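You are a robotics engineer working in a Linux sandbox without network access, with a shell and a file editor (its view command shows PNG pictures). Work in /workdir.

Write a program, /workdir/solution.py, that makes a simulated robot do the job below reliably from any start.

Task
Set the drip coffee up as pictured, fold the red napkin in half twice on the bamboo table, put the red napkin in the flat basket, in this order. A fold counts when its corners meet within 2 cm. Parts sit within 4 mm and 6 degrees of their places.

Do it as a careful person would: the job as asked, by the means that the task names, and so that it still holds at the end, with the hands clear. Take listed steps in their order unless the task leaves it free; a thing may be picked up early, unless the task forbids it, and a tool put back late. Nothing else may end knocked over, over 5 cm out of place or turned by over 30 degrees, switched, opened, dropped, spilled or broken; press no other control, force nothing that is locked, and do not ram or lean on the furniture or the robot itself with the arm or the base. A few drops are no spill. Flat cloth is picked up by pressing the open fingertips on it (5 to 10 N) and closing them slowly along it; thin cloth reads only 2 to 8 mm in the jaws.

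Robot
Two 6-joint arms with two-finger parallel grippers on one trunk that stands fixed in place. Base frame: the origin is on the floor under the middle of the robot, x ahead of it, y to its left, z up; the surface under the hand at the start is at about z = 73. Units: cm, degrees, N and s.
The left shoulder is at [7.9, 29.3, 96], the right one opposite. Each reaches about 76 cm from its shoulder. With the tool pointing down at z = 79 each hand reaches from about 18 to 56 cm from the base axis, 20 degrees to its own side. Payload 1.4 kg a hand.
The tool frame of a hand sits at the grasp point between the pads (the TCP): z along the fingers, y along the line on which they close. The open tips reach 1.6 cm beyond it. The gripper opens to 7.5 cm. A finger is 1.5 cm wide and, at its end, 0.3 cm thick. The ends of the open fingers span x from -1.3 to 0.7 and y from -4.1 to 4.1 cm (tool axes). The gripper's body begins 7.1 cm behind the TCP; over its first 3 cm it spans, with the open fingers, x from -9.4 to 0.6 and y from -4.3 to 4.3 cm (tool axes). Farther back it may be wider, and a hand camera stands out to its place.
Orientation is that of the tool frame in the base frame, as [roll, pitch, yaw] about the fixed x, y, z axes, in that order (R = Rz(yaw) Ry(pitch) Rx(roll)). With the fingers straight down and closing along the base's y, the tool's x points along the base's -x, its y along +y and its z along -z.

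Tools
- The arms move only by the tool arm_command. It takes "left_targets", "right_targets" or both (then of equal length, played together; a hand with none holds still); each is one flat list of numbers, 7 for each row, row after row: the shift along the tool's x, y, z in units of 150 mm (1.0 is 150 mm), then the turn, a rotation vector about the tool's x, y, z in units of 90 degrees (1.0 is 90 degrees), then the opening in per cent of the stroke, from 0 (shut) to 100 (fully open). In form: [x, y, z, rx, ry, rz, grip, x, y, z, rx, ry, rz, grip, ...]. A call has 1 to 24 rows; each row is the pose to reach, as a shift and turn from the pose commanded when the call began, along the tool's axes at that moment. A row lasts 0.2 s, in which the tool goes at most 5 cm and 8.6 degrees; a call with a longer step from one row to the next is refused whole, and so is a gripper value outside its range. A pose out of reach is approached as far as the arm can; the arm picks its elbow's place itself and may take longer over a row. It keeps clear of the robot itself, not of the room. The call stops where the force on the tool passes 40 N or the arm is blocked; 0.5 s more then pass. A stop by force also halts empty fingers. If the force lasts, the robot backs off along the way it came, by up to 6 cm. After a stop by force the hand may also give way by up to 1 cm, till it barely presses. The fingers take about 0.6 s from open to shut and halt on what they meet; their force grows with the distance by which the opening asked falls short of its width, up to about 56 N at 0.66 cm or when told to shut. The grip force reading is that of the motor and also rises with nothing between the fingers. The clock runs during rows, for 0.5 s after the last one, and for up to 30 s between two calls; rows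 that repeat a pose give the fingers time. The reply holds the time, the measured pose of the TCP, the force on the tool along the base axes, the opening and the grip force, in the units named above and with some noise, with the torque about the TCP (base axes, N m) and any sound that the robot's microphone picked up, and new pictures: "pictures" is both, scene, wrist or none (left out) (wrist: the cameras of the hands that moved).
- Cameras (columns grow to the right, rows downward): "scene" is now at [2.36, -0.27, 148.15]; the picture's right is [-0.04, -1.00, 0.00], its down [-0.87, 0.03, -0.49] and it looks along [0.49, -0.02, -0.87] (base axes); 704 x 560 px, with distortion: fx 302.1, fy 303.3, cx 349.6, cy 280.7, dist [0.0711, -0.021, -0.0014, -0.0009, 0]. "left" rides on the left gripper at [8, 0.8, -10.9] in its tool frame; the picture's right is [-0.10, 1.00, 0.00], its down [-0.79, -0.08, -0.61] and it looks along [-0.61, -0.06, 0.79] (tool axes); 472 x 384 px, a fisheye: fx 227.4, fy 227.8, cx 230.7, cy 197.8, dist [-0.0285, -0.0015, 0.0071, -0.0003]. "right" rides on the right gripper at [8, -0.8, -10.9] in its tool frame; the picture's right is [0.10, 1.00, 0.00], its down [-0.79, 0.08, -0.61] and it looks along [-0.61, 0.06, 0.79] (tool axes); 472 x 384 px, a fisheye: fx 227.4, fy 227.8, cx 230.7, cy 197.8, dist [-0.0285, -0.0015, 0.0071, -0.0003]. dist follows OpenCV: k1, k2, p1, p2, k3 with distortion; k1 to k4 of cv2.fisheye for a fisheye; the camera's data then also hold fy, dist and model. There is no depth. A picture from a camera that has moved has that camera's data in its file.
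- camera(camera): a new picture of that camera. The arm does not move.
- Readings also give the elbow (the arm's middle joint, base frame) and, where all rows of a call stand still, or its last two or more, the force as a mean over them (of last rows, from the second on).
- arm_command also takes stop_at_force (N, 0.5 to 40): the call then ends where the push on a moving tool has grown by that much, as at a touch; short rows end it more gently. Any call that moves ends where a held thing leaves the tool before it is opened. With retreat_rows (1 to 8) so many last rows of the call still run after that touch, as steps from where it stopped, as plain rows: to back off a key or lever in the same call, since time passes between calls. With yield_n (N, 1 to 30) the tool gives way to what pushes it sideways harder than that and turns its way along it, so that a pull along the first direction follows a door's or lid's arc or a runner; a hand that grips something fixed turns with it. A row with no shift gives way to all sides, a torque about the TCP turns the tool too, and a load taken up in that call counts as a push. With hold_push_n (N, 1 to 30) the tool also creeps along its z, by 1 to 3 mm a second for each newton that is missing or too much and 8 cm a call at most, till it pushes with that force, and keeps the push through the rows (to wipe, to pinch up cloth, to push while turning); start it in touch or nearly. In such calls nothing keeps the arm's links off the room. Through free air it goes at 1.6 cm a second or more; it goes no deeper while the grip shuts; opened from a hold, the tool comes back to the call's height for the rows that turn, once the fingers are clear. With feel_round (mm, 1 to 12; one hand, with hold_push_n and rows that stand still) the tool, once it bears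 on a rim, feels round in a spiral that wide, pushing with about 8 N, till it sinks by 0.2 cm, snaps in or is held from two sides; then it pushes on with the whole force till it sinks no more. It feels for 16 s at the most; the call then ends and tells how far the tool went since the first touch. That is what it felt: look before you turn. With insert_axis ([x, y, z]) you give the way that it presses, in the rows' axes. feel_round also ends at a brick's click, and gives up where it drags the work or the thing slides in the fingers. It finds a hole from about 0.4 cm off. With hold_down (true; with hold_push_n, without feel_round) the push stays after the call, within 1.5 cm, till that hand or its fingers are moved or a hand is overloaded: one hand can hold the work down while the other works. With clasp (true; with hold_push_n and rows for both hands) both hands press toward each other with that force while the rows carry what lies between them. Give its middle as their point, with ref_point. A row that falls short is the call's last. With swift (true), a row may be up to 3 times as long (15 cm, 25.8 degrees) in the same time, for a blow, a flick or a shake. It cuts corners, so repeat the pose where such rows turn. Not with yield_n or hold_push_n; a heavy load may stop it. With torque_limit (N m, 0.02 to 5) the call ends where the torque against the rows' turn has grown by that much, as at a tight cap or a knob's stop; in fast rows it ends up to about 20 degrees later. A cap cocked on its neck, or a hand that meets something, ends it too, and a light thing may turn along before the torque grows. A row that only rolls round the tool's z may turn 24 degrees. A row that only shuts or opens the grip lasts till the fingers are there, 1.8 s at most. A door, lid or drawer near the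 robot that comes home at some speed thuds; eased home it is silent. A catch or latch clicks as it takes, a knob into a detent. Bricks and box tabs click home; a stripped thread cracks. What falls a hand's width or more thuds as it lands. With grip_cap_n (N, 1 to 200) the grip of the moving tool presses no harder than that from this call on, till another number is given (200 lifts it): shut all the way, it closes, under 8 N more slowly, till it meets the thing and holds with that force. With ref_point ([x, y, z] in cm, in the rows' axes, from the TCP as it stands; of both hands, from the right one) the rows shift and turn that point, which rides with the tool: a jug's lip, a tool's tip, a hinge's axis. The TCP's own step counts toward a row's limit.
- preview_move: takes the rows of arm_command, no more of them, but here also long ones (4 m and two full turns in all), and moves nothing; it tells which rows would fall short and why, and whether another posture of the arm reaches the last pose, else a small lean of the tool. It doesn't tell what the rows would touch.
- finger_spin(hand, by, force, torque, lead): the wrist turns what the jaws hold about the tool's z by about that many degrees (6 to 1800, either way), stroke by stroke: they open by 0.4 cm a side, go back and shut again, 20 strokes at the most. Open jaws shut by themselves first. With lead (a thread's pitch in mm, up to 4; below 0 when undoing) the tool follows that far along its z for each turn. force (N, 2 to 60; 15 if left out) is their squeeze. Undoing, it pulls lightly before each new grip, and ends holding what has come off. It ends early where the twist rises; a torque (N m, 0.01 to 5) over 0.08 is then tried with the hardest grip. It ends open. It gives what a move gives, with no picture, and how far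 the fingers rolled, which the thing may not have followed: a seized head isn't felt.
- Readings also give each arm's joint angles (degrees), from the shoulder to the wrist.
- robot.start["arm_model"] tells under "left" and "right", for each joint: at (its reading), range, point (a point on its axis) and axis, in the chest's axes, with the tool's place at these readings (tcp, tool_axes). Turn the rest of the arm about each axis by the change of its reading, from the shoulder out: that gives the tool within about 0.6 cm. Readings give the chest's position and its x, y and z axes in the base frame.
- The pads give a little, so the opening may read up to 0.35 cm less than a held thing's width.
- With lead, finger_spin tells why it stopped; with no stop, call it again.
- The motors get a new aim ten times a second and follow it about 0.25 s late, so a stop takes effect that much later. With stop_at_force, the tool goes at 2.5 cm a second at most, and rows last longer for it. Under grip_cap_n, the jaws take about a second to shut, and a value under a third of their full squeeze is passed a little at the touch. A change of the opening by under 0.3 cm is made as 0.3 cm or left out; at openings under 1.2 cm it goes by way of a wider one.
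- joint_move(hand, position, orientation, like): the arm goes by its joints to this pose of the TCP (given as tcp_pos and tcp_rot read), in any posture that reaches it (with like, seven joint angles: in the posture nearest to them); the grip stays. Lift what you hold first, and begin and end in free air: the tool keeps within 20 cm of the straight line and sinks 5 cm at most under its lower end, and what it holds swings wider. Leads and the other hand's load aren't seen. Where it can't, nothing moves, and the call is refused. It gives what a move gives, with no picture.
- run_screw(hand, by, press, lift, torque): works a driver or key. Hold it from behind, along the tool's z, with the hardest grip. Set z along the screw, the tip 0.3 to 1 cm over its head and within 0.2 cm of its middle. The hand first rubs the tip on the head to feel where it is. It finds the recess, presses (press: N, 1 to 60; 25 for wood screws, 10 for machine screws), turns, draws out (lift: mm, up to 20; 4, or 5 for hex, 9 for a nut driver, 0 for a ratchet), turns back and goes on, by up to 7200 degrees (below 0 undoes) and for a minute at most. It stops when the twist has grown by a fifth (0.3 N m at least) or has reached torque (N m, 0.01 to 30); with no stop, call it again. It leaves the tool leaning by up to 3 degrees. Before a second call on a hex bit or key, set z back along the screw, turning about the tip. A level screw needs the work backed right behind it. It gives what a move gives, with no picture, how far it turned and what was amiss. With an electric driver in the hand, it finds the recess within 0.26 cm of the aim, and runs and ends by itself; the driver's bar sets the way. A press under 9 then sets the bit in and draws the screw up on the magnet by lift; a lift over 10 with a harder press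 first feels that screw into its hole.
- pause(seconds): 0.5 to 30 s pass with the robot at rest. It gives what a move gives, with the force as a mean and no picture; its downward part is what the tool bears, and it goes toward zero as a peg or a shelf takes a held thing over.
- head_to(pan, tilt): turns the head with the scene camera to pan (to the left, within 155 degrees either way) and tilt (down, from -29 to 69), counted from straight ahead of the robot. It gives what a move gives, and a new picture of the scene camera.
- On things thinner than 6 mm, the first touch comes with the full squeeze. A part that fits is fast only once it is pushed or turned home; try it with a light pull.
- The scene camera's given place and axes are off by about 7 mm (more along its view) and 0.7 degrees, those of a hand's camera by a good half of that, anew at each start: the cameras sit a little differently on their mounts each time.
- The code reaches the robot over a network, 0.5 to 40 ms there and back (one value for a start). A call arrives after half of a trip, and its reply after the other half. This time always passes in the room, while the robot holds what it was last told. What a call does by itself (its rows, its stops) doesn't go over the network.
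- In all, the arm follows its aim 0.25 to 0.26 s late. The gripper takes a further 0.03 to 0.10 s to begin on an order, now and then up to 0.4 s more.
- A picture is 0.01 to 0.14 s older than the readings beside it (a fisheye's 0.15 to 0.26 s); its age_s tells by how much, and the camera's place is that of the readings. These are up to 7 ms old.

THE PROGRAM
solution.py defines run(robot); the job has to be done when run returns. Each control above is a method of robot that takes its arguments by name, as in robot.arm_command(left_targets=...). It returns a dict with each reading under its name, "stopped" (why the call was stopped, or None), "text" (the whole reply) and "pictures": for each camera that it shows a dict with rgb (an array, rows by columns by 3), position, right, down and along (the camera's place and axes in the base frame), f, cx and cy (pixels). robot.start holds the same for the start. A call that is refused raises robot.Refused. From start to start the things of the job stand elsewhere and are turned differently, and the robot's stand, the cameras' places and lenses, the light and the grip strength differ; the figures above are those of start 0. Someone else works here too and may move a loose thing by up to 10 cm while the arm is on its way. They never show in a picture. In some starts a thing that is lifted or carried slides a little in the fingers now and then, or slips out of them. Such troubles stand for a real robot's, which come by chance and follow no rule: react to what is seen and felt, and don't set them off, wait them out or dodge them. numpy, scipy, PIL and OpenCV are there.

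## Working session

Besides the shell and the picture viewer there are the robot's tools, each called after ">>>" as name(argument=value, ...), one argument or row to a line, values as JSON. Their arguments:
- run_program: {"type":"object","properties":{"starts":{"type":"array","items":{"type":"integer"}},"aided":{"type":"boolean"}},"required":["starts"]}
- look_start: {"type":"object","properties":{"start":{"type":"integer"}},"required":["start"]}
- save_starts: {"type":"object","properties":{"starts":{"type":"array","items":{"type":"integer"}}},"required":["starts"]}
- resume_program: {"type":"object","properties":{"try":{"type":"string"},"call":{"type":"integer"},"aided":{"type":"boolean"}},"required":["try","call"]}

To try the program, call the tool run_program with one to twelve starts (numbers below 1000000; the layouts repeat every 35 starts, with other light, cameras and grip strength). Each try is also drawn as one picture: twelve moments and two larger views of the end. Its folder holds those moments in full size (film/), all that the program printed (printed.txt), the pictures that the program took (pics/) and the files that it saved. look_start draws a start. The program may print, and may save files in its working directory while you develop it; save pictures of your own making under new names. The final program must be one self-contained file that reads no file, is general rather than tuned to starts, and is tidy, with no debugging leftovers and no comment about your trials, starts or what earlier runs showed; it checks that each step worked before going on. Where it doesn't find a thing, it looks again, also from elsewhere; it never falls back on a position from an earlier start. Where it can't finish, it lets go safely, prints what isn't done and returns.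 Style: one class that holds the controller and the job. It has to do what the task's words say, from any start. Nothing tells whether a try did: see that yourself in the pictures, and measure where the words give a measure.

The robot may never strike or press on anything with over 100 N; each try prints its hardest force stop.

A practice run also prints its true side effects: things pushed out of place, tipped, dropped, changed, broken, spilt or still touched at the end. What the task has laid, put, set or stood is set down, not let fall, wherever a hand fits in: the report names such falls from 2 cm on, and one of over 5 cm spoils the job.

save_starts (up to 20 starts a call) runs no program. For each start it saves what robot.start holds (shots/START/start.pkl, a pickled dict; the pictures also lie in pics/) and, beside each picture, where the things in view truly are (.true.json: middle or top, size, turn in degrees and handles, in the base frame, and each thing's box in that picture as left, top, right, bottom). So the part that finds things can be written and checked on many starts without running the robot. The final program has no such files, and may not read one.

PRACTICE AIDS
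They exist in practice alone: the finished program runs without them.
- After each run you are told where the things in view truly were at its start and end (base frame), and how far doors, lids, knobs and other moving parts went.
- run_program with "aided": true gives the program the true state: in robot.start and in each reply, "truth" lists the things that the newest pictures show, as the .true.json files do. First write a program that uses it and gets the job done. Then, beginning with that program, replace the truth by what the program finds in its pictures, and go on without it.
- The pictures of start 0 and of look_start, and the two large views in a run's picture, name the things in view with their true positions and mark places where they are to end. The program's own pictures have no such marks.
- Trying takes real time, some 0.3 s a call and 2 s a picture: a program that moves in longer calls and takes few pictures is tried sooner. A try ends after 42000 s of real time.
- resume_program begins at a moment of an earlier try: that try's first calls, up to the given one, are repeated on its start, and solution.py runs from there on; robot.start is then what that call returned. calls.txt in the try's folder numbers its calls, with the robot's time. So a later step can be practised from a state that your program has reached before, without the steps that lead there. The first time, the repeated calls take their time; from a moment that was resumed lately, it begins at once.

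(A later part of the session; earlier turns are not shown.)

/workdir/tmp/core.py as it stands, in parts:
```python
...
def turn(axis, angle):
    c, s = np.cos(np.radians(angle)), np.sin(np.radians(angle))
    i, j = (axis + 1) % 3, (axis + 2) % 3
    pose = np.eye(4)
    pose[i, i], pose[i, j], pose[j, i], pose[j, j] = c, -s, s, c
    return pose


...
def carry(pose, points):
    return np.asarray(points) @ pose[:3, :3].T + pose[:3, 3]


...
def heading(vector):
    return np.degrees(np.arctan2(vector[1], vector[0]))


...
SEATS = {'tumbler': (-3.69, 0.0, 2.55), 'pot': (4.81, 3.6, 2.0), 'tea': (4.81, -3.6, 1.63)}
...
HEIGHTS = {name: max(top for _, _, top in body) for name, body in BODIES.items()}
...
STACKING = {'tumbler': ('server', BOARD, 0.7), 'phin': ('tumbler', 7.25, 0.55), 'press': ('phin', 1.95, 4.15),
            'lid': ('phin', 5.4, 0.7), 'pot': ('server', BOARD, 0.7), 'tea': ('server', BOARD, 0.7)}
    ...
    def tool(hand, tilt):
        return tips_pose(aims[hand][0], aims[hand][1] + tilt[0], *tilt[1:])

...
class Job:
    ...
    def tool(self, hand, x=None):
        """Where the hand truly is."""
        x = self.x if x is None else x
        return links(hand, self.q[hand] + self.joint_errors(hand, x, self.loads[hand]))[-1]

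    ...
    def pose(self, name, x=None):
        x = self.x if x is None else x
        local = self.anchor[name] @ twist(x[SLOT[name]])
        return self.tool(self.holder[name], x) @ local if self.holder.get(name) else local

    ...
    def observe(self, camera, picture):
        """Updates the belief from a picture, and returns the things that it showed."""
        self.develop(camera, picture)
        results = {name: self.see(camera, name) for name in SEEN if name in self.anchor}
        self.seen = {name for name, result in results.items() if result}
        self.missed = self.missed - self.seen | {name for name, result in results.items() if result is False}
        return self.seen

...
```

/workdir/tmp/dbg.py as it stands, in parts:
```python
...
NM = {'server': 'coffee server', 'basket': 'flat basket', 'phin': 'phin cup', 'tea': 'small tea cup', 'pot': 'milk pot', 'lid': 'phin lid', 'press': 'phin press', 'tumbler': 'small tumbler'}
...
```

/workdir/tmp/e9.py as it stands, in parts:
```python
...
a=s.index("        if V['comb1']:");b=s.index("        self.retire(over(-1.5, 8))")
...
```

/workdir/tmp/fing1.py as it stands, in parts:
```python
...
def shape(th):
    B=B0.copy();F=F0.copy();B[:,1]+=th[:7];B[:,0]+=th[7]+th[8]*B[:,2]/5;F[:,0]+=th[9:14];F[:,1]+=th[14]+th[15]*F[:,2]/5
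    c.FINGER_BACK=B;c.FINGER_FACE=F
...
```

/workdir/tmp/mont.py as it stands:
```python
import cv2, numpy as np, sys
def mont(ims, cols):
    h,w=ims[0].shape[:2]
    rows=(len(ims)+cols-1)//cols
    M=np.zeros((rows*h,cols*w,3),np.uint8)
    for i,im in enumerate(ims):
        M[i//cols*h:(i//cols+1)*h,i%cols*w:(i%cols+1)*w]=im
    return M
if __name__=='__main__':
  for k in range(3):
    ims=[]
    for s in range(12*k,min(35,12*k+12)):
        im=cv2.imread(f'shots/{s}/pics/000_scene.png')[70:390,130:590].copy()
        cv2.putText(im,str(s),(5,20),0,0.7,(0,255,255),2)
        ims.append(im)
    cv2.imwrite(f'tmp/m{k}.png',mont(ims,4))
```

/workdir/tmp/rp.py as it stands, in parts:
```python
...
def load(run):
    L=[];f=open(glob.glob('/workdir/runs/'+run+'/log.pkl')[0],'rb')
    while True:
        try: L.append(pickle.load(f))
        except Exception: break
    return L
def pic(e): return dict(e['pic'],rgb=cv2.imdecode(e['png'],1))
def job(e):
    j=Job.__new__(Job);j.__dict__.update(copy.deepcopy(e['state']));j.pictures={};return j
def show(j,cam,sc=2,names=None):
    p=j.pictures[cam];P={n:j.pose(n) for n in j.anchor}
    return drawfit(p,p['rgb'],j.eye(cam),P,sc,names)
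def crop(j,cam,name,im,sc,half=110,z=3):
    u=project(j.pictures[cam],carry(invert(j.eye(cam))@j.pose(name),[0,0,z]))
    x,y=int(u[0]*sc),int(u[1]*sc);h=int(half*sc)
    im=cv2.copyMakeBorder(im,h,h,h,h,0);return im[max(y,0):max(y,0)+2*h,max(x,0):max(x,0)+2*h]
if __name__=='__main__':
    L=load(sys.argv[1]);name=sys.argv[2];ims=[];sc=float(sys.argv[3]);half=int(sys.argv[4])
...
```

```bash
cd /workdir/tmp; sed -n '150,245p' ../runs/035_start665/out.txt | cut -c1-175 | sed -E 's/ w[0-9]+//; s/ +/ /g'
```

```text
 obs66 r ser:80 tea:76 pot:80 tum?25 | pot off [-26.71 -6.91 0.43] tilt 2.1 ERR [-0.29 0.16 -0.01] ttilt 1
#86 t189 take r 6 [ 30.83 -17.97 78.52] lag [-0.3 -0.11 -0.3 ] F [-0.9, -0.3, -1.4] gap 4.03 32.6 
 obs67 r ser:98 tea:64 pot:73 | pot off [-0.12 -0.36 2.65] tilt 0.6 ERR [-0.25 -0.25 0.01] ttilt 1
#88 t196 set_down>travel r 26 [ 57.24 -11.43 80.75] lag [-0.07 -0.18 -0.17] F [-0.8, -0.2, 0.7] gap 4.03 32.8 
 obs68 r ser:96 tea:64 pot:76 | pot off [-0.09 -0.23 1.83] tilt 0.7 ERR [-0.21 -0.34 -0.02] ttilt 1
#89 t198 set_down>nudge r 6 [ 57.25 -11.32 79.94] lag [-0.23 -0.26 -0.3 ] F [-1.8, 0.2, -0.9] gap 4.03 32.6 
 obs69 r ser:88 tea:61 pot:76 | pot off [0.2 0.09 1.46] tilt 0.3 ERR [-0.15 -0.34 0.02] ttilt 1
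#90 t199 set_down>nudge r 3 [ 57.5 -11.03 79.56] lag [-0.1 -0.16 -0.16] F [-0.4, -0.1, -1.4] gap 4.03 32.8 
 obs70 r ser:88 tea:62 pot:58 | pot off [-0.16 0.02 0.8 ] tilt 0.5 ERR [-0.2 -0.3 -0.04] ttilt 1
#91 t200 set_down>nudge r 3 [ 57.16 -11.09 78.9 ] lag [-0.23 -0.18 -0.61] F [0.7, -0.1, -0.4] gap 4.03 32.2 
 obs71 r ser:94 tea:62 pot:65 | pot off [-0.15 0.01 1.05] tilt 0.5 ERR [-0.2 -0.31 0. ] ttilt 1
#92 t201 set_down>nudge r 3 [ 57.17 -11.09 79.14] lag [-0.28 -0.17 -0.82] F [-0.2, 0.0, -0.7] gap 4.03 32.7 
 obs72 r ser:94 tea:62 pot:80 | pot off [-0.06 0.02 1.31] tilt 0.2 ERR [-0.22 -0.31 -0.03] ttilt 1
#93 t203 set_down>nudge r 3 [ 57.24 -11.08 79.42] lag [-0.31 -0.18 -0.83] F [-0.8, 0.6, -0.7] gap 4.03 32.6 
 obs73 r ser:92 pot:80 | pot off [0.37 0.13 1.24] tilt 0.6 ERR [-0.22 -0.31 -0. ] ttilt 1
#94 t204 set_down>nudge r 6 [ 57.63 -10.98 79.34] lag [-0.05 -0.1 -0.05] F [-0.2, 0.3, -0.6] gap 4.03 32.2 
 obs74 r ser:91 pot:66 | pot off [0.22 0.12 0.7 ] tilt 0.4 ERR [-0.17 -0.31 -0.04] ttilt 1
#95 t206 set_down>nudge r 6 [ 57.49 -11. 78.8 ] lag [0.05 0.03 0.3 ] F [0.2, -0.4, 1.2] gap 4.03 32.9 
 obs75 r ser:90 pot:83 | pot off [0.22 0.17 0.67] tilt 0.6 ERR [-0.16 -0.28 -0.07] ttilt 1
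#96 t208 set_down>nudge r 6 [ 57.49 -10.97 78.77] lag [0.2 0.11 1.04] F [-0.7, -0.3, 3.0] gap 4.03 31.8 
 obs76 r ser:94 pot:83 | pot off [0.24 0.19 0.7 ] tilt 0.6 ERR [-0.14 -0.27 -0.05] ttilt 1
#97 t214 set_down>nudge r 24 [ 57.51 -10.97 78.79] lag [0.34 0.28 1.1 ] F [-2.3, 0.0, 2.9] gap 4.03 32.1 
 obs77 r ser:90 pot:72 | pot off [0.25 0.15 0.69] tilt 0.5 ERR [-0.13 -0.29 -0.05] ttilt 1
#98 t219 set_down>nudge r 24 [ 57.52 -11.01 78.79] lag [0.48 0.39 1.1 ] F [-0.1, -0.2, 2.2] gap 4.03 32.5 
 obs78 r ser:84 tea:64 pot:77 | pot off [-0.24 -0.14 0.63] tilt 0.7 ERR [-0.18 -0.25 -0.01] ttilt 1
#99 t221 set_down>nudge r 7 [ 57.1 -11.22 78.74] lag [ 0.26 0.21 -0.31] F [1.4, -0.4, -0.9] gap 4.03 32.3 
 obs79 r ser:91 tea:57 pot:72 | pot off [-0.72 -0.29 0.83] tilt 1.6 ERR [-0.13 -0.29 -0.02] ttilt 1
#100 t223 set_down>nudge r 6 [ 56.67 -11.34 78.93] lag [-0.28 -0.09 -0.77] F [1.8, 0.8, -0.6] gap 4.03 32.3 
 obs80 r ser:97 tea:64 pot:73 | pot off [ 0.07 -0.04 1.7 ] tilt 0.2 ERR [-0.2 -0.36 -0.04] ttilt 1
#101 t225 set_down>nudge r 6 [ 57.35 -11.11 79.81] lag [-0.21 -0.11 -0.4 ] F [0.2, -0.2, -0.7] gap 4.03 32.9 
 obs81 r ser:92 tea:64 pot:80 | pot off [0.22 0.01 1.6 ] tilt 0.3 ERR [-0.17 -0.32 -0.05] ttilt 1
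#102 t226 set_down>nudge r 3 [ 57.47 -11.08 79.7 ] lag [-0.08 -0.06 -0.09] F [1.0, -0.7, 0.0] gap 4.03 32.8 
 obs82 r ser:94 tea:56 pot:76 | pot off [-0.15 -0.06 0.98] tilt 0.2 ERR [-0.11 -0.29 -0.06] ttilt 1
#103 t227 set_down>nudge r 3 [ 57.14 -11.15 79.09] lag [-0.23 -0.16 -0.43] F [-0.6, -0.1, -0.5] gap 4.03 32.4 
 obs83 r ser:90 tea:57 pot:84 | pot off [ 0.14 -0. 1.44] tilt 0.1 ERR [-0.13 -0.34 -0.01] ttilt 1
#104 t229 set_down>nudge r 3 [ 57.41 -11.09 79.55] lag [-0.06 -0.15 -0.29] F [0.4, -0.3, -0.6] gap 4.03 32.4 
 obs84 r ser:94 tea:57 pot:88 | pot off [ 0.02 -0.03 1.31] tilt 0.3 ERR [-0.14 -0.36 -0.03] ttilt 1
#105 t230 set_down>nudge r 3 [ 57.31 -11.11 79.42] lag [-0.05 -0.13 -0.29] F [1.0, 0.1, -0.5] gap 4.03 32.5 
 obs85 r ser:92 tea:64 pot:77 | pot off [0.16 0.01 0.77] tilt 0.1 ERR [-0.11 -0.32 -0.07] ttilt 1
#106 t232 set_down>nudge r 6 [ 57.44 -11.07 78.87] lag [ 0.04 -0.12 0.06] F [1.2, 0.4, -1.3] gap 4.03 32.4 
 obs86 r ser:83 pot:77 | pot off [0.11 0.19 0.63] tilt 0.8 ERR [-0.25 -0.17 -0.11] ttilt 2
#107 t234 set_down>nudge r 6 [ 57.4 -10.94 78.73] lag [0.1 0.01 0.83] F [1.1, -0.3, 4.5] gap 4.03 32.8 
 obs87 r ser:90 tea:64 pot:72 | pot off [0.17 0.1 0.68] tilt 0.7 ERR [-0.23 -0.26 -0.07] ttilt 2
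#108 t235 set_down>nudge r 3 [ 57.4 -11.02 78.77] lag [0.1 0.12 1.08] F [-0.4, -0.3, 2.4] gap 4.03 32.5 
 obs88 r ser:91 pot:77 | pot off [0.21 0.09 0.69] tilt 0.6 ERR [-0.18 -0.26 -0.05] ttilt 2
#109 t240 set_down>nudge r 24 [ 57.44 -11.04 78.79] lag [0.18 0.23 1.11] F [-1.8, -0.1, 2.4] gap 4.03 32.5 
 obs89 r ser:88 tea:64 pot:77 | pot off [0.23 0.06 0.7 ] tilt 0.4 ERR [-0.16 -0.28 -0.05] ttilt 1
#110 t246 set_down>nudge r 24 [ 57.51 -11.07 78.8 ] lag [0.36 0.29 1.12] F [-1.4, -0.5, 2.7] gap 4.03 32.5 
 obs90 r ser:90 pot:83 | pot off [0.26 0.09 0.69] tilt 0.4 ERR [-0.13 -0.34 -0.06] ttilt 1
#111 t251 set_down>nudge r 24 [ 57.54 -11.06 78.8 ] lag [0.49 0.34 1.1 ] F [-0.1, 0.2, 3.0] gap 4.03 32.8 
 obs91 r ser:92 tea:58 pot:66 | pot off [-0.21 -0.18 0.58] tilt 0.6 ERR [-0.17 -0.28 -0.06] ttilt 1
#112 t253 set_down>nudge r 7 [ 57.14 -11.26 78.71] lag [ 0.27 0.15 -0.3 ] F [1.8, 0.7, -0.2] gap 4.03 32.8 
 obs92 r ser:90 tea:63 pot:73 | pot off [-0.6 -0.29 1.1 ] tilt 1.6 ERR [-0.21 -0.29 -0.05] ttilt 1
#113 t255 set_down>nudge r 6 [ 56.82 -11.34 79.22] lag [-0.19 -0.13 -0.57] F [-2.7, -0.5, -0.5] gap 4.03 32.0 
 obs93 r ser:88 tea:56 pot:80 | pot off [-0.14 -0.08 1.21] tilt 0.5 ERR [-0.2 -0.3 -0.03] ttilt 1
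#114 t256 set_down>nudge r 3 [ 57.21 -11.15 79.32] lag [-0.25 -0.21 -0.66] F [-1.2, 0.7, -0.3] gap 4.03 33.0 
 obs94 r ser:90 tea:57 pot:80 | pot off [ 0.06 -0. 1.23] tilt 0.2 ERR [-0.21 -0.33 -0.01] ttilt 1
#115 t258 set_down>nudge r 3 [ 57.38 -11.09 79.34] lag [-0.19 -0.21 -0.71] F [0.6, -0.4, -1.4] gap 4.03 32.7 
 obs95 r ser:90 pot:61 | pot off [0.2 0.04 0.75] tilt 0.3 ERR [-0.19 -0.29 0.01] ttilt 1
#116 t259 set_down>nudge r 6 [ 57.49 -11.06 78.86] lag [-0.12 -0.2 -0.33] F [-1.3, -0.3, -0.6] gap 4.03 32.7 
 obs96 r ser:90 pot:83 | pot off [0.23 0.11 0.69] tilt 0.3 ERR [-0.15 -0.33 -0.05] ttilt 1
#117 t261 set_down>nudge r 6 [ 57.54 -11. 78.8 ] lag [ 0.03 -0.1 0.47] F [-1.3, -0.9, 0.8] gap 4.03 32.7 
 obs97 r ser:91 pot:72 | pot off [0.23 0.19 0.67] tilt 1.0 ERR [-0.25 -0.28 -0.07] ttilt 2
#118 t267 set_down>nudge r 24 [ 57.5 -10.91 78.77] lag [0.12 0.08 1.05] F [-1.7, -1.0, 1.9] gap 4.03 32.7 
 obs98 r ser:92 pot:77 | pot off [0.26 0.15 0.69] tilt 0.6 ERR [-0.23 -0.3 -0.06] ttilt 1
#119 t272 set_down>nudge r 24 [ 57.55 -10.97 78.8 ] lag [0.29 0.23 1.1 ] F [-1.2, -0.9, 3.2] gap 4.03 32.2 
 obs99 r ser:90 pot:77 | pot off [0.32 0.18 0.69] tilt 0.3 ERR [-0.16 -0.36 -0.05] ttilt 1
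#120 t278 set_down>nudge r 24 [ 57.64 -10.99 78.81] lag [0.53 0.39 1.14] F [-0.3, -0.7, 2.8] gap 4.03 32.5 
 obs100 r ser:94 tea:62 pot:72 | pot off [-0.21 -0.12 0.59] tilt 0.7 ERR [-0.17 -0.32 -0.05] ttilt 1
#121 t280 set_down>nudge r 7 [ 57.18 -11.2 78.71] lag [ 0.28 0.17 -0.35] F [1.1, 0.0, -1.0] gap 4.03 32.8 
 obs101 r ser:95 tea:57 pot:57 | pot off [-0.7 -0.24 1.02] tilt 1.8 ERR [-0.2 -0.34 -0.03] ttilt 2
#122 t281 set_down>nudge r 6 [ 56.76 -11.29 79.14] lag [-0.23 -0.07 -0.66] F [-1.1, -0.5, -0.3] gap 4.03 32.2 
 obs102 r ser:94 tea:62 pot:65 | pot off [-0.2 -0.04 1.3 ] tilt 0.6 ERR [-0.25 -0.36 -0.04] ttilt 1
#123 t283 set_down>nudge r 3 [ 57.18 -11.12 79.41] lag [-0.37 -0.1 -0.68] F [-0.8, -0.3, -0.8] gap 4.03 31.9 
 obs103 r ser:90 tea:64 pot:80 | pot off [0.1 0.05 1.55] tilt 0.0 ERR [-0.17 -0.38 0.01] ttilt 1
#124 t284 set_down>nudge r 3 [ 57.45 -11.04 79.66] lag [-0.24 -0.11 -0.44] F [-0.6, -0.7, -0.6] gap 4.03 33.2 
 obs104 r ser:90 tea:57 pot:76 | pot off [0.16 0.07 1.4 ] tilt 0.1 ERR [-0.21 -0.36 -0.05] ttilt 1
#125 t285 set_down>nudge r 3 [ 57.5 -11.03 79.5 ] lag [-0.13 -0.04 -0.32] F [0.3, 0.1, -1.1] gap 4.03 32.8 
 obs105 r ser:92 tea:71 pot:61 | pot off [ 0.01 -0.02 1.36] tilt 0.2 ERR [-0.25 -0.35 -0.08] ttilt 1
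#126 t286 set_down>nudge r 3 [ 57.36 -11.11 79.47] lag [-0.12 -0.09 -0.27] F [-0.1, -0.8, -0.7] gap 4.03 32.4 
 obs106 r ser:88 tea:64 pot:77 | pot off [ 0.17 -0.02 0.75] tilt 0.1 ERR [-0.21 -0.35 0.01] ttilt 1
#127 t288 set_down>nudge r 6 [ 57.49 -11.1 78.86] lag [-0.09 -0.08 -0.01] F [0.7, 0.3, -1.2] gap 4.03 32.3 
 obs107 r ser:97 pot:77 | pot off [0.19 0.07 0.66] tilt 0.3 ERR [-0.18 -0.28 -0.08] ttilt 1
#128 t290 set_down>nudge r 6 [ 57.51 -11.04 78.76] lag [0.02 0.02 0.78] F [0.8, -0.8, 2.6] gap 4.03 32.1 
 obs108 r ser:95 pot:83 | pot off [0.2 0.07 0.66] tilt 0.6 ERR [-0.27 -0.28 -0.08] ttilt 2
#129 t296 set_down>nudge r 24 [ 57.48 -10.95 78.76] lag [0.07 0.17 1.04] F [-1.5, -0.5, 2.9] gap 4.03 32.5 
 obs109 r ser:90 pot:77 | pot off [0.23 0.06 0.69] tilt 0.1 ERR [-0.24 -0.27 -0.05] ttilt 1
#130 t301 set_down>nudge r 24 [ 57.56 -11.01 78.79] lag [0.24 0.27 1.12] F [-0.4, -0.2, 3.2] gap 4.03 32.3 
 obs110 r ser:92 pot:83 | pot off [0.49 0.1 0.69] tilt 0.9 ERR [-0.21 -0.21 -0.05] ttilt 1
#131 t306 set_down>nudge r 24 [ 57.8 -11. 78.81] lag [0.59 0.35 1.17] F [-1.2, 0.6, 2.9] gap 4.03 32.7 
 obs111 r ser:91 tea:62 pot:83 | pot off [-0.22 -0.15 0.56] tilt 0.5 ERR [-0.27 -0.15 -0.08] ttilt 1
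#132 t308 set_down>nudge r 7 [ 57.18 -11.21 78.68] lag [ 0.33 0.07 -0.36] F [1.9, 0.4, 0.1] gap 4.03 32.6 
>> the pot does not go into its place
 obs112 r ser?31 tea!17/43 pot:68 tum?8 | pot off [-26.23 -6.35 0.24] tilt 0.5 ERR [-11.27 -3.17 -0.1 ] ttilt 1
#133 t313 recover>put_back>travel r 20 [ 31.13 -17.71 78.42] lag [-0.07 0.07 -0.04] F [-0.5, 0.1, -1.1] gap 4.03 32.1 
 obs113 r ser?30 tea!21/36 pot:76 | pot off [-25.99 -6.46 -0.9 ] tilt 0.2 ERR [-11.34 -3.07 -0.04] ttilt 1
```

```bash
cd /workdir/tmp; python3 rp.py 035_start665 pot 3.5 62 65 66 68 69 75 75r; cat ../src/20_shapes.py | head -120
```

```text
# ---------------------------------------------------------------- what the things look like

# How an edge shows: its kind, the weights of brightness, blueness and redness, and its half width.
STEP, RIDGE, CONTRAST, LEANING = range(4)
DARK = (STEP, 1.0, 0, 0, 0.06)
STEEL = (LEANING, 0.5, -1.6, 0.6, 0.08)
GLASS = (STEP, 0, -2.5, 2.5, 0.1)
GLASS_RIM = (RIDGE, 0.3, 1.5, -1.5, 0.25)
GREEN = (LEANING, 0.5, -0.5, 3.0, 0.14)
GREEN_RIM = (RIDGE, 0.3, 0, -2.5, 0.28)
WHITE_RIM = (RIDGE, 0.8, 0.4, 0, 0.25)
GROOVE = (RIDGE, -2.5, 0, 0, 0.3)
WICKER = (STEP, 1.3, 0, 0, 0.15)
ANY = (CONTRAST, 0.8, 1.0, 1.0, 0.08)
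PINK = (STEP, 0, -1.5, -1.05, 0.15)

# The rings on the server, as x, y and inner radius in its own frame.
SEATS = {'tumbler': (-3.69, 0.0, 2.55), 'pot': (4.81, 3.6, 2.0), 'tea': (4.81, -3.6, 1.63)}
BOARD, RING_TOP, RING_WALL = 1.2, 1.9, 0.44

# Level edges: look, the half that shows (1 near, -1 far, 0 both), radius, height, and, where they
# aren't zero, the middle and half the straight lengths. Each thing's origin is under its middle.
RINGS = {
    'server': [(DARK, 1, 2.03, 0.0, 0, 0, 6.43, 4.69), (DARK, -1, 2.05, 1.03, 0, 0, 6.4, 4.73)]
    + [(GROOVE, 1, r + RING_WALL, 1.44, x, y) for x, y, r in SEATS.values()]
    + [(GROOVE, -1, r, 1.54, x, y) for x, y, r in SEATS.values()],
    'basket': [(WICKER, 1, 1.7, 0.16, 0, 0, 8.23, 8.23), (WICKER, -1, 1.45, 2.15, 0, 0, 8.3, 8.3)],
    'phin': [(DARK, 0, 2.44, 6.05), (STEEL, 0, 3.68, 0.81)],
    'tea': [(WHITE_RIM, 0, 2.24, 4.13), (ANY, 1, 1.57, 0.07)],
    'pot': [(GREEN_RIM, 0, 1.94, 4.48), (GREEN, 1, 1.72, -0.05)],
    'lid': [(STEEL, 0, 2.9, 0.73), (DARK, -1, 0.74, 2.91), (DARK, 1, 0.74, 1.65)],
    'press': [(STEEL, 0, 2.29, 0.27)],
    'tumbler': [(GLASS_RIM, 0, 2.64, 7.7), (GLASS, 0, 2.17, 0.73), (GLASS, 1, 2.46, 0.07)],
}
# Side walls: look, then radius and height at the bottom and at the top.
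WALLS = {
    'phin': [(ANY, 2.72, 1.4, 2.72, 5.2)],
    'tea': [(ANY, 2.08, 2.2, 2.32, 3.7)],
    'pot': [(GREEN, 1.83, 1.0, 2.0, 4.0)],
    'lid': [(DARK, 0.74, 1.7, 0.74, 2.9)],
    'press': [(ANY, 0.61, 2.8, 0.61, 3.9)],
    'tumbler': [(GLASS, 2.52, 1.0, 2.78, 7.3)],
}
# The open napkin's corners, counter-clockwise from the near left, and how far the hem after each bows out.
CORNERS = np.array([[-15.44, 15.12, 0.15], [-14.91, -15.12, 0.15], [15.45, -15.12, 0.15], [14.9, 15.12, 0.15]])
BOWS = [[-0.39, -0.83, -1.17, -1.25, -1.12, -1.0, -0.96, -1.0, -0.94, -0.69, -0.31],
        [-0.11, -0.21, -0.12, 0.11, 0.39, 0.61, 0.63, 0.46, 0.2, 0.1, 0.02],
        [-0.03, -0.07, -0.04, 0.2, 0.57, 0.75, 0.7, 0.42, 0.15, 0.06, 0.06],
        [-0.36, -0.68, -0.84, -0.82, -0.64, -0.54, -0.47, -0.5, -0.55, -0.44, -0.24]]
# Rings of known colour: radius, height, brightness, and blueness and redness beyond the table's.
COLOURS = {
    'server': [(2.0, 1.0, 0.4, -0.05, 0.15), (5.5, 1.0, 0.4, -0.03, 0.13)],
    'basket': [(3.0, 0.4, 0.72, -0.05, 0.02), (6.0, 0.4, 0.72, -0.05, 0.02)],
    'phin': [(0.7, 6.0, 0.19, 0.29, -0.06), (1.6, 6.0, 0.19, 0.29, -0.06)],
    'tea': [(0.9, 3.3, 0.73, -0.3, -0.03), (1.4, 3.3, 0.73, -0.22, -0.03)],
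    'pot': [(0.8, 3.8, 1.13, 0.23, -0.12), (1.94, 4.4, 0.92, 0.19, -0.14)],
    'lid': [(0.1, 2.5, 0.25, 0.34, -0.13), (2.1, 0.9, 0.7, 0.32, -0.12)],
    'press': [(0.1, 2.0, 0.68, 0.3, -0.11), (1.5, 0.3, 0.7, 0.33, -0.13)],
    'tumbler': [(1.2, 0.8, 0.87, 0.11, -0.07), (1.5, 3.5, 0.9, 0.11, -0.08)],
}
# The room that each part takes, as cylinders: radius, bottom and top.
BODIES = {
    'tumbler': [(2.8, 0, 7.8)],
    'phin': [(2.7, 0, 6.1), (3.7, 0.5, 0.8)],
    'press': [(2.25, 0, 0.2), (0.25, 0, 2.7), (0.6, 2.7, 4.0)],
    'lid': [(2.9, 0, 0.7), (1.8, 0, 1.2), (0.7, 0, 3.1)],
    'pot': [(2.08, 0, 4.6)],
    'tea': [(1.55, 0, 1.5), (2.05, 1.5, 3.0), (2.33, 3.0, 4.2)],
}
HEIGHTS = {name: max(top for _, _, top in body) for name, body in BODIES.items()}
# A finger's outer edge on the camera's side and its inner edge on the far side, from the pad outward.
FINGER_BACK = np.array([[0.49, 0.33, 1.27], [0.5, 0.5, 0.37], [0.51, 0.64, -0.63], [0.52, 0.91, -1.63],
                        [0.54, 1.34, -2.63], [0.55, 1.74, -3.63], [0.56, 2.15, -4.63]])
FINGER_FACE = np.array([[-0.46, -0.02, 1.37], [-1.59, 0.02, 0.47], [-2.68, 0.08, -0.73], [-3.66, 0.14, -1.93],
                        [-4.7, 0.2, -3.13]])
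```

View /workdir/tmp/a.png

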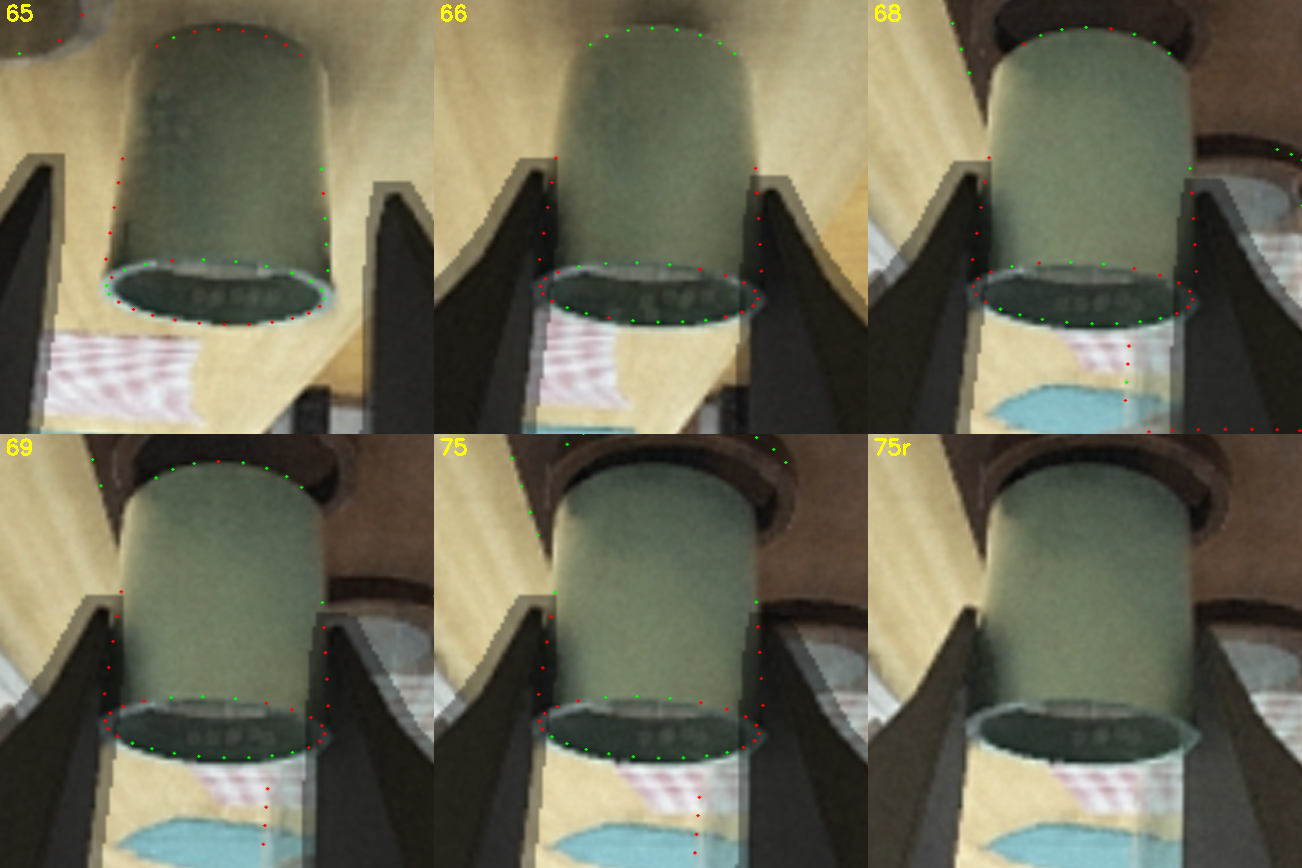

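```bash
cd /workdir/tmp; cat > e1.py <<'E'
# e1.py name runs: belief error of a held part against its seat, (away from camera, left, up), just before it first dips in
from rp import *
name=sys.argv[1];sup=STACKING[name][0]
for d in sorted(sum((glob.glob('/workdir/runs/'+a+'*') for a in sys.argv[2:]),[])):
    try: L=load(d.split('/')[-1])
    except Exception: continue
    E=[e for e in L if e['state']['holder'].get(name) and 'set_down' in e['where'] and 'nudge' in e['where']]
    if len(E)<3: continue
    e=E[2];j=job(e);T=e['state']['truth'];h=j.holder[name]
    if NM[name] not in T: continue
    S=T[NM[sup]];st=np.array(S['centre'],float)
    if sup=='server':
        yb=heading(j.pose('server')[:2,0]);yt=S['yaw'];st=st+turn(2,yt)[:3,:3]@[*SEATS[name][:2],0]
        sb=carry(j.pose('server'),[*SEATS[name][:2],.95])
    else: sb=carry(j.pose(sup),[0,0,HEIGHTS[sup]/2])
    pb=carry(j.pose(name),[0,0,HEIGHTS[name]/2]);err=(pb-sb)-(np.array(T[NM[name]]['centre'])-st)
    t=j.tool(h);R=turn(2,heading(-t[:2,0]))[:3,:3]
    print(d[-12:].replace('start',''),h[0],'lean %2.0f'%np.degrees(np.arccos(-t[2,2])),'err',err@R,'n',len(E),'dyaw %.1f'%(yb-yt) if sup=='server' else '')
E
python3 e1.py pot 032 033 035
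```

```text
032_561 r lean 46 err [-0.21  0.09 -0.11] n 6 dyaw -1.6
032_563 r lean 47 err [ 0.04 -0.01 -0.2 ] n 7 dyaw -0.5
032_566 r lean 36 err [-0.15 -0.06 -0.12] n 42 dyaw 0.7
032_569 r lean 44 err [-0.09 -0.02 -0.18] n 9 dyaw 0.2
032_579 r lean 40 err [ 0.18  0.02 -0.31] n 7 dyaw 0.7
032_581 r lean 45 err [-0.07 -0.05 -0.15] n 27 dyaw 0.9
032_594 r lean 40 err [ 0.03 -0.03 -0.16] n 8 dyaw -0.1
033_595 r lean 36 err [-0.37 -0.01 -0.12] n 21 dyaw -0.8
033_596 r lean 44 err [-0.71  0.03  0.11] n 32 dyaw 0.4
033_597 r lean 47 err [-0.23  0.09 -0.04] n 20 dyaw -0.6
033_598 r lean 49 err [-0.72 -0.1   0.11] n 59 dyaw -1.9
033_602 r lean 12 err [-0.29 -0.04  0.12] n 38 dyaw -0.1
033_604 r lean 43 err [ 0.09 -0.11 -0.33] n 7 dyaw -0.2
033_605 r lean 44 err [-0.01  0.01 -0.12] n 12 dyaw 0.6
033_607 r lean 45 err [-0.24 -0.13 -0.08] n 17 dyaw 1.1
035_665 r lean 35 err [-0.3   0.04 -0.  ] n 268 dyaw -0.8
035_666 r lean 46 err [-0.31  0.   -0.01] n 54 dyaw 0.6
035_668 r lean 46 err [-0.09  0.   -0.06] n 30 dyaw -1.2
035_671 r lean 39 err [ 0.16 -0.04 -0.27] n 3 dyaw -0.3
035_672 r lean 11 err [-0.39 -0.05  0.21] n 33 dyaw 1.1
035_674 r lean 46 err [-0.    0.01 -0.17] n 6 dyaw -1.3
035_675 r lean 47 err [-0.01 -0.01 -0.28] n 9 dyaw 0.7
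```

```bash
cd /workdir/tmp; for n in tea tumbler phin press lid; do python3 e1.py $n 032 033 035 | awk -v n=$n '{gsub(/[][]/," "); a+=$6;aa+=$6*$6;b+=$7;bb+=$7*$7;c+=$8;cc+=$8*$8;k++; s=s" "$10} END{printf "%s depth %.2f+-%.2f lat %.2f+-%.2f z %.2f+-%.2f n:%s\n",n,a/k,sqrt(aa/k-a*a/k/k),b/k,sqrt(bb/k-b*b/k/k),c/k,sqrt(cc/k-c*c/k/k),s}'; done; cat ../src/30_vision.py
```

```text
tea depth -0.19+-0.08 lat -0.02+-0.06 z 0.05+-0.05 n: 4 6 14 17 39 7 6 27 6 4 6 10 28 11 11 4 9 25 24 14 30
tumbler depth 0.06+-0.25 lat 0.01+-0.07 z -0.05+-0.20 n: 8 9 9 6 4 6 4 3 29 4 19 9 5 4 6 4 6 6 16 7 5 20 6 5 3 4
phin depth 0.08+-0.09 lat 0.01+-0.06 z -0.00+-0.07 n: 9 4 5 6 8 6 3 4 6 7 4 3 4 5 6 7 4 4 3 3 3 8 6 4 3 9
press depth -0.01+-0.08 lat 0.01+-0.05 z 0.09+-0.07 n: 59 11 11 8 8 13 8 12 19 11 8 13 13 13 12 8 10 22 12 11 8 7 10 8 8 12
lid depth 0.07+-0.13 lat -0.01+-0.06 z 0.08+-0.11 n: 6 3 6 3 3 11 4 3 5 8 3 15 4 27 7 3 4 9 4 16 18 6 11


# ---------------------------------------------------------------- finding edges in a picture

def project(picture, points):
    """The pixels of points given in the camera's frame."""
    x, y, z = np.moveaxis(points, -1, 0)
    k = picture['dist']
    if picture['model'] == 'fisheye':
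        r = np.hypot(x, y) + 1e-9
        angle = np.arctan2(r, z)
        a = np.minimum(angle, 1.3) ** 2
        scale = angle * (1 + a * (k[0] + a * (k[1] + a * (k[2] + a * k[3])))) / r
        u, v = x * scale, y * scale
    else:
        x, y = x / np.maximum(z, 1), y / np.maximum(z, 1)
        a = np.minimum(x * x + y * y, 3)
        scale = 1 + a * (k[0] + a * (k[1] + a * k[4]))
        u = x * scale + 2 * k[2] * x * y + k[3] * (a + 2 * x * x)
        v = y * scale + 2 * k[3] * x * y + k[2] * (a + 2 * y * y)
    return np.stack([u * picture['f'] + picture['cx'], v * picture['fy'] + picture['cy']], -1)


def camera_pose(picture):
    u, _, vt = np.linalg.svd(np.array([picture['right'], picture['down'], picture['along']], float).T)
    pose = shift(*picture['position'])
    pose[:3, :3] = u @ vt
    return pose


def colour_planes(rgb):
    """Brightness, blueness and redness, all free of the exposure. Overexposed wood is restored from its blue."""
    smooth = cv2.GaussianBlur(np.asarray(rgb, np.float32), (0, 0), 0.8)
    burnt = np.clip((smooth[..., :2] - 240) / 10, 0, 1) * np.clip((232 - smooth[..., 2:]) / 12, 0, 1)
    smooth[..., :2] += burnt * np.maximum(smooth[..., 2:] * [1.47, 1.34] - smooth[..., :2], 0)
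    grey = smooth.mean(2)
    red, green, blue = np.moveaxis(np.log(smooth + 12), 2, 0)
    light = max(float(np.percentile(grey, 85)), 60.0)
    return np.dstack([grey / light, blue - (red + green) / 2, red - green])


def sample(image, pixels):
    pixels = np.asarray(pixels, np.float32)
    rows = pixels.reshape(-1, pixels.shape[-2], 2)
    parts = [cv2.remap(image, rows[i:i + 30000], None, cv2.INTER_LINEAR) for i in range(0, len(rows), 30000)]
    return np.concatenate(parts).reshape(pixels.shape[:-1] + image.shape[2:])


def edge_rows(points, along, outward, look):
    """Edge points, one a row: place, tangent, outward direction and look."""
    parts = [np.broadcast_to(part, (len(points), np.shape(part)[-1])) for part in (points, along, outward, look)]
    return np.hstack(parts)


def ring_edges(eye, look, half, radius, height, x=0, y=0, long=0, wide=0):
    count = int(np.clip(14 * radius, 10, 36)) // 4 * 4 if long == 0 else 12
    angles = (np.arange(count) + 0.5) * 2 * np.pi / count
    outward = np.column_stack([np.cos(angles), np.sin(angles), np.zeros(count)])
    points = radius * outward + np.sign(outward) * [long, wide, 0]
    if long:
        run = np.linspace(-1, 1, 13)
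        for side in np.array([[1, 0, 0], [0, 1, 0], [-1, 0, 0], [0, -1, 0]]):
            straight = (side + np.outer(run, side[[1, 0, 2]])) * [long, wide, 0] + radius * side
            points, outward = np.vstack([points, straight]), np.vstack([outward, np.tile(side, (len(run), 1))])
    points = points + [x, y, height]
    sight = (eye - points) / norm(eye - points, axis=1)[:, None]
    facing = (sight * outward).sum(1)
    shows = (facing * half >= (0.25 if look is GROOVE else 0)) & (sight[:, 2] > 0.12)
    return edge_rows(points, np.cross([0, 0, 1], outward), outward, look)[shows]


def wall_edges(eye, look, r0, z0, r1, z1):
    slope = (r1 - r0) / (z1 - z0)
    cosine = (r0 + slope * (eye[2] - z0)) / max(norm(eye[:2]), 1e-6)
    if cosine > 0.6:
        return np.zeros((0, 14))
    share = np.linspace(0, 1, int(2 * (z1 - z0)) + 1)[:, None]
    rows = []
    for side in (1, -1):
        outward = turn(2, heading(eye) + side * np.degrees(np.arccos(max(cosine, -1))))[:3, 0]
        bottom, top = r0 * outward + [0, 0, z0], r1 * outward + [0, 0, z1]
        rows.append(edge_rows(bottom + share * (top - bottom), (top - bottom) / (z1 - z0), outward, look))
    return np.vstack(rows)


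def hem_edges():
    rows = []
    for start, end, bows in zip(CORNERS, np.roll(CORNERS, -1, 0), BOWS):
        outward = np.cross(end - start, [0, 0, 1]) / norm(end - start)
        line = np.linspace(start, end, len(bows) + 2) + np.outer([0, *bows, 0], outward)
        rows.append(edge_rows((line[:-1] + line[1:]) / 2, np.diff(line, axis=0), outward, PINK))
    return np.vstack(rows)


def thing_edges(name, eye):
    """The edges of a thing that face an eye, all in the thing's frame."""
    if name == 'napkin':
        return hem_edges()
    return np.vstack([ring_edges(eye, *ring) for ring in RINGS[name]]
                     + [wall_edges(eye, *wall) for wall in WALLS.get(name, [])])


def finger_edges(gap):
    rows = []
    for side, (line, outward) in itertools.product((1, -1), ((FINGER_BACK, 1), (FINGER_FACE, -1))):
        line = (line + [0, gap / 2, 0]) * [1, side, 1]
        steps = np.diff(line, axis=0)
        for share in (0.25, 0.75):
            rows.append(edge_rows(line[:-1] + share * steps, steps, [0, side * outward, 0], DARK))
    return np.vstack(rows)


def behind(points, eye, radius, bottom, top):
    """Whether an upright cylinder at the origin hides the points from the eye."""
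    ray = eye - points
    rise = np.where(abs(ray[:, 2]) < 1e-6, 1e-6, ray[:, 2])
    first, last = np.sort([(bottom - points[:, 2]) / rise, (top - points[:, 2]) / rise], axis=0)
    first, last = np.maximum(first, 0), np.minimum(last, 1)
    nearest = np.clip(-(points[:, :2] * ray[:, :2]).sum(1) / ((ray[:, :2] ** 2).sum(1) + 1e-9), first, last)
    return (last > first) & (norm(points[:, :2] + nearest[:, None] * ray[:, :2], axis=1) < radius)


def unhidden_edges(name, poses, eye):
    """The edges of a thing that no part hides from the eye. The tumbler hides nothing of itself."""
    edges = thing_edges(name, carry(invert(poses[name]), eye))
    if name in SEATS and 'server' in poses:
        points = carry(invert(poses['server']) @ poses[name], edges[:, :3])
        edges = edges[(points[:, 2] > RING_TOP + 0.1) | (norm(points[:, :2] - SEATS[name][:2], axis=1) > 3.2)]
    for other in BODIES.keys() & poses.keys() - {'tumbler'}.intersection([name]):
        there = invert(poses[other])
        points, grow = carry(there @ poses[name], edges[:, :3]), (-0.2 if other == name else 0.25)
        hidden = [behind(points, carry(there, eye), r + grow, z0 - grow, z1 + grow) for r, z0, z1 in BODIES[other]
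                  if z1 - z0 + 2 * grow > 0]
        edges = edges[~np.any(hidden + [np.zeros(len(edges), bool)], axis=0)]
    return edges


def hand_mask(picture, tool, gap):
    """Ones where a hand camera sees past its own hand; tool is the hand's pose in the camera's frame."""
    mask = np.zeros(picture['planes'].shape[:2], np.uint8)
    cv2.circle(mask, (round(picture['cx']), round(picture['cy'])), 228, 1, -1)
    finger = np.vstack([[[0.5, 0, TIP], [0.5, 0.3, TIP]], FINGER_BACK, [[0.6, 2.6, -5.7], [-8, 0.3, -6]],
                        FINGER_FACE[::-1]]) + [0, gap / 2, 0]
    palm = [[0.6, y, -5.3] for y in range(-6, 7)] + [[4, 7, -9], [6, 3, -11], [6, -3, -11], [4, -7, -9]]
    for outline in (finger, finger * [1, -1, 1], palm):
        cv2.fillPoly(mask, [np.round(project(picture, carry(tool, outline))).astype(np.int32)], 0)
    mask[round(picture['cy']) + 75:] = 0
    return cv2.erode(mask, np.ones((7, 7), np.uint8)).astype(np.float32)


def in_picture(picture, pose, edges):
    """The edges' pixels, their outward normals in the picture and their half widths in pixels."""
    points = carry(pose, edges[:, :3])
    pixels = project(picture, points)
    along, outward = (project(picture, points + 0.02 * edges[:, i:i + 3] @ pose[:3, :3].T) - pixels for i in (3, 6))
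    normals = along[:, ::-1] * [1, -1] / (norm(along, axis=1)[:, None] + 1e-12)
    normals *= np.where((normals * outward).sum(1) < 0, -1, 1)[:, None]
    least = np.where(edges[:, 9] == RIDGE, 1.8, 1.1)
    return pixels, normals, np.maximum(edges[:, 13] * picture['f'] / norm(points, axis=1), least)


def strength(picture, edges, pixels, reach):
    """How much the picture looks like the edges at these pixels, when read at reach to both sides."""
    kind, weights = edges[:, 9], edges[:, 10:13].astype(np.float32)
    inner, middle, outer = (sample(picture['planes'], pixels + k * reach) * weights for k in (-1, 0, 1))
    step, ridge = (outer - inner).sum(-1), (2 * middle - inner - outer).sum(-1)
    contrast = norm(outer - inner, axis=-1) - 0.04
    return np.choose(kind.astype(int), [step, ridge, contrast, np.maximum(step, 0.6 * contrast)])


def match(picture, pose, edges, offsets, blur=1.0):
    """How well the edges match, from 0 to 1, for each of many offsets in the camera's frame."""
    _, normals, widths = in_picture(picture, pose, edges)
    pixels = project(picture, (carry(pose, edges[:, :3]) + offsets[:, None]).astype(np.float32))
    value = strength(picture, edges, pixels, normals * np.maximum(widths, blur)[:, None])
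    return (np.clip(value / 0.3, -0.5, 1) * sample(picture['clear'], pixels)).mean(1)


def best_offset(picture, pose, edges, spread):
    """The offset of the best match among those that the pose's covariance allows."""
    middle = carry(pose, edges[:, :3].mean(0))
    lever = np.hstack([pose[:3, :3], pose[:3, :3] @ np.cross(edges[:, :3].mean(0), np.eye(3)) * np.pi / 180])
    spread = lever @ spread @ lever.T + 0.05 ** 2 * np.eye(3)
    optics = derive(lambda point: project(picture, point), middle, range(3))[1]
    flat = optics @ spread @ optics.T
    variances, axes = np.linalg.eigh(flat)
    limits = np.minimum(3.5 * np.sqrt(variances) + 1, 70)
    grid = np.array(list(itertools.product(*(np.arange(-(k // 1.3), k // 1.3 + 1) * 1.3 for k in limits))))
    offsets = grid @ (spread @ optics.T @ np.linalg.solve(flat, axes)).T
    score = match(picture, pose, edges, offsets, 1.5) - 0.008 * (grid ** 2 / (variances + 1)).sum(1)
    return offsets[np.argmax(score)]


def nearest_edges(picture, pose, edges, span):
    """For each edge point: where the picture shows it, its normal and whether it was found."""
    pixels, normals, widths = in_picture(picture, pose, edges)
    steps = np.arange(-span, span + 0.01, 0.5)
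    value = strength(picture, edges, pixels + steps[:, None, None] * normals, normals * widths[:, None])
    best = np.clip(np.argmax(value * np.exp(-0.5 * (steps[:, None] / span) ** 2), 0), 1, len(steps) - 2)
    before, peak, after = (value[best + k, np.arange(len(edges))] for k in (-1, 0, 1))
    offset = 0.5 * (before - after) / np.minimum(before - 2 * peak + after, -1e-6)
    found = (peak > 0.07) & (abs(offset) < 1.5) & (sample(picture['clear'], pixels) > 0.9)
    return pixels + (steps[best] + 0.5 * np.clip(offset, -1.5, 1.5))[:, None] * normals, normals, found


def fit_edges(picture, pose, spread, edges_at):
    """Fits a thing's pose in the camera's frame, from a guess with covariance spread.

    Returns the pose, the share of its edges that were found, and the picture's evidence as a
    matrix and a vector whose difference for a twist of that pose is a standard normal error.
    """
    guess = pose
    pose = shift(*best_offset(picture, pose, edges_at(pose), spread)) @ pose
    for span in (5, 4, 3, 2, 2):
        edges = edges_at(pose)
        if len(edges) < 6:
            return pose, 0.0, None
        pixels, normals, found = nearest_edges(picture, pose, edges, span)
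        zoom = picture['f'] / norm(carry(pose, edges[:, :3]), axis=1)
        noise = np.hypot(0.25, np.clip(0.3 * edges[:, 13], 0.025, 0.04) * zoom)
        for _ in range(2):
            miss, slope = derive(
                lambda v: ((project(picture, carry(pose @ twist(v), edges[:, :3])) - pixels) * normals).sum(1),
                np.zeros(6), range(6))
            weight = found / (1 + (miss / (noise * span * 0.6)) ** 2) / noise / np.sqrt(max(found.sum() / 14, 1))
            matrix, vector = slope * weight[:, None], -miss * weight
            back = untwist(invert(pose) @ guess)
            gain = np.linalg.solve(np.eye(6) + spread @ matrix.T @ matrix, spread @ matrix.T)
            step = back + gain @ (vector - matrix @ back)
            pose, vector, miss = pose @ twist(step), vector - matrix @ step, miss + slope @ step
    basis, matrix = np.linalg.qr(matrix)
    return pose, np.mean(found & (abs(miss) < 2.5 * noise)), (matrix, basis.T @ vector)
```

```bash
cd /workdir/tmp; cat > e2.py <<'E'
# cache pictures of held parts near their seats
from rp import *
out={}
for d in sorted(sum((glob.glob('/workdir/runs/'+a+'*') for a in ('032','033','035')),[])):
    try: L=load(d.split('/')[-1])
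    except Exception: continue
    for name in ('pot','tea','tumbler'):
        E=[e for e in L if e['state']['holder'].get(name) and e['cam']==e['state']['holder'][name] and ('take' in e['where'] or 'set_down' in e['where'])]
        k=[i for i,e in enumerate(E) if 'nudge' in e['where']]
        if len(k)>2 and NM[name] in E[k[2]]['state']['truth']: out[name,d[-12:].replace('start','')]=E[max(k[0]-2,0):k[2]+1]
pickle.dump(out,open('held.pkl','wb'));print(len(out))
E
python3 e2.py; cat > e3.py <<'E'
from rp import *
H=pickle.load(open('held.pkl','rb'))
def err(j,name,T):
    S=T[NM['server']];st=np.array(S['centre'],float)+turn(2,S['yaw'])[:3,:3]@[*SEATS[name][:2],0]
    sb=carry(j.pose('server'),[*SEATS[name][:2],.95]);pb=carry(j.pose(name),[0,0,HEIGHTS[name]/2])
    return ((pb-sb)-(np.array(T[NM[name]]['centre'])-st))@turn(2,heading(-j.tool(j.holder[name])[:2,0]))[:3,:3]
if __name__=='__main__':
    name=sys.argv[1];ims=[]
    for (n,k),E in H.items():
        if n!=name or k[4:] not in sys.argv[2:]: continue
        e=E[-2];j=job(e);j.observe(e['cam'],pic(e));im=show(j,e['cam'],3.5);im=np.ascontiguousarray(crop(j,e['cam'],name,im,3.5,62,2.2))
        cv2.putText(im,k+' %.2f'%err(j,name,e['state']['truth'])[0],(5,20),0,.7,(0,255,255),2);ims.append(im)
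    cv2.imwrite('a.png',mont(ims,3))
E
python3 e3.py pot 596 598 602 671 604 672; cp a.png b.png; python3 e3.py tea 596 598 602 671 604 672; python3 -c "
import cv2,numpy as np;a=cv2.imread('/workdir/tmp/a.png');b=cv2.imread('/workdir/tmp/b.png');cv2.imwrite('/workdir/tmp/a.png',np.vstack([b,a[:a.shape[0]//2]]))"
```

```text
69
```

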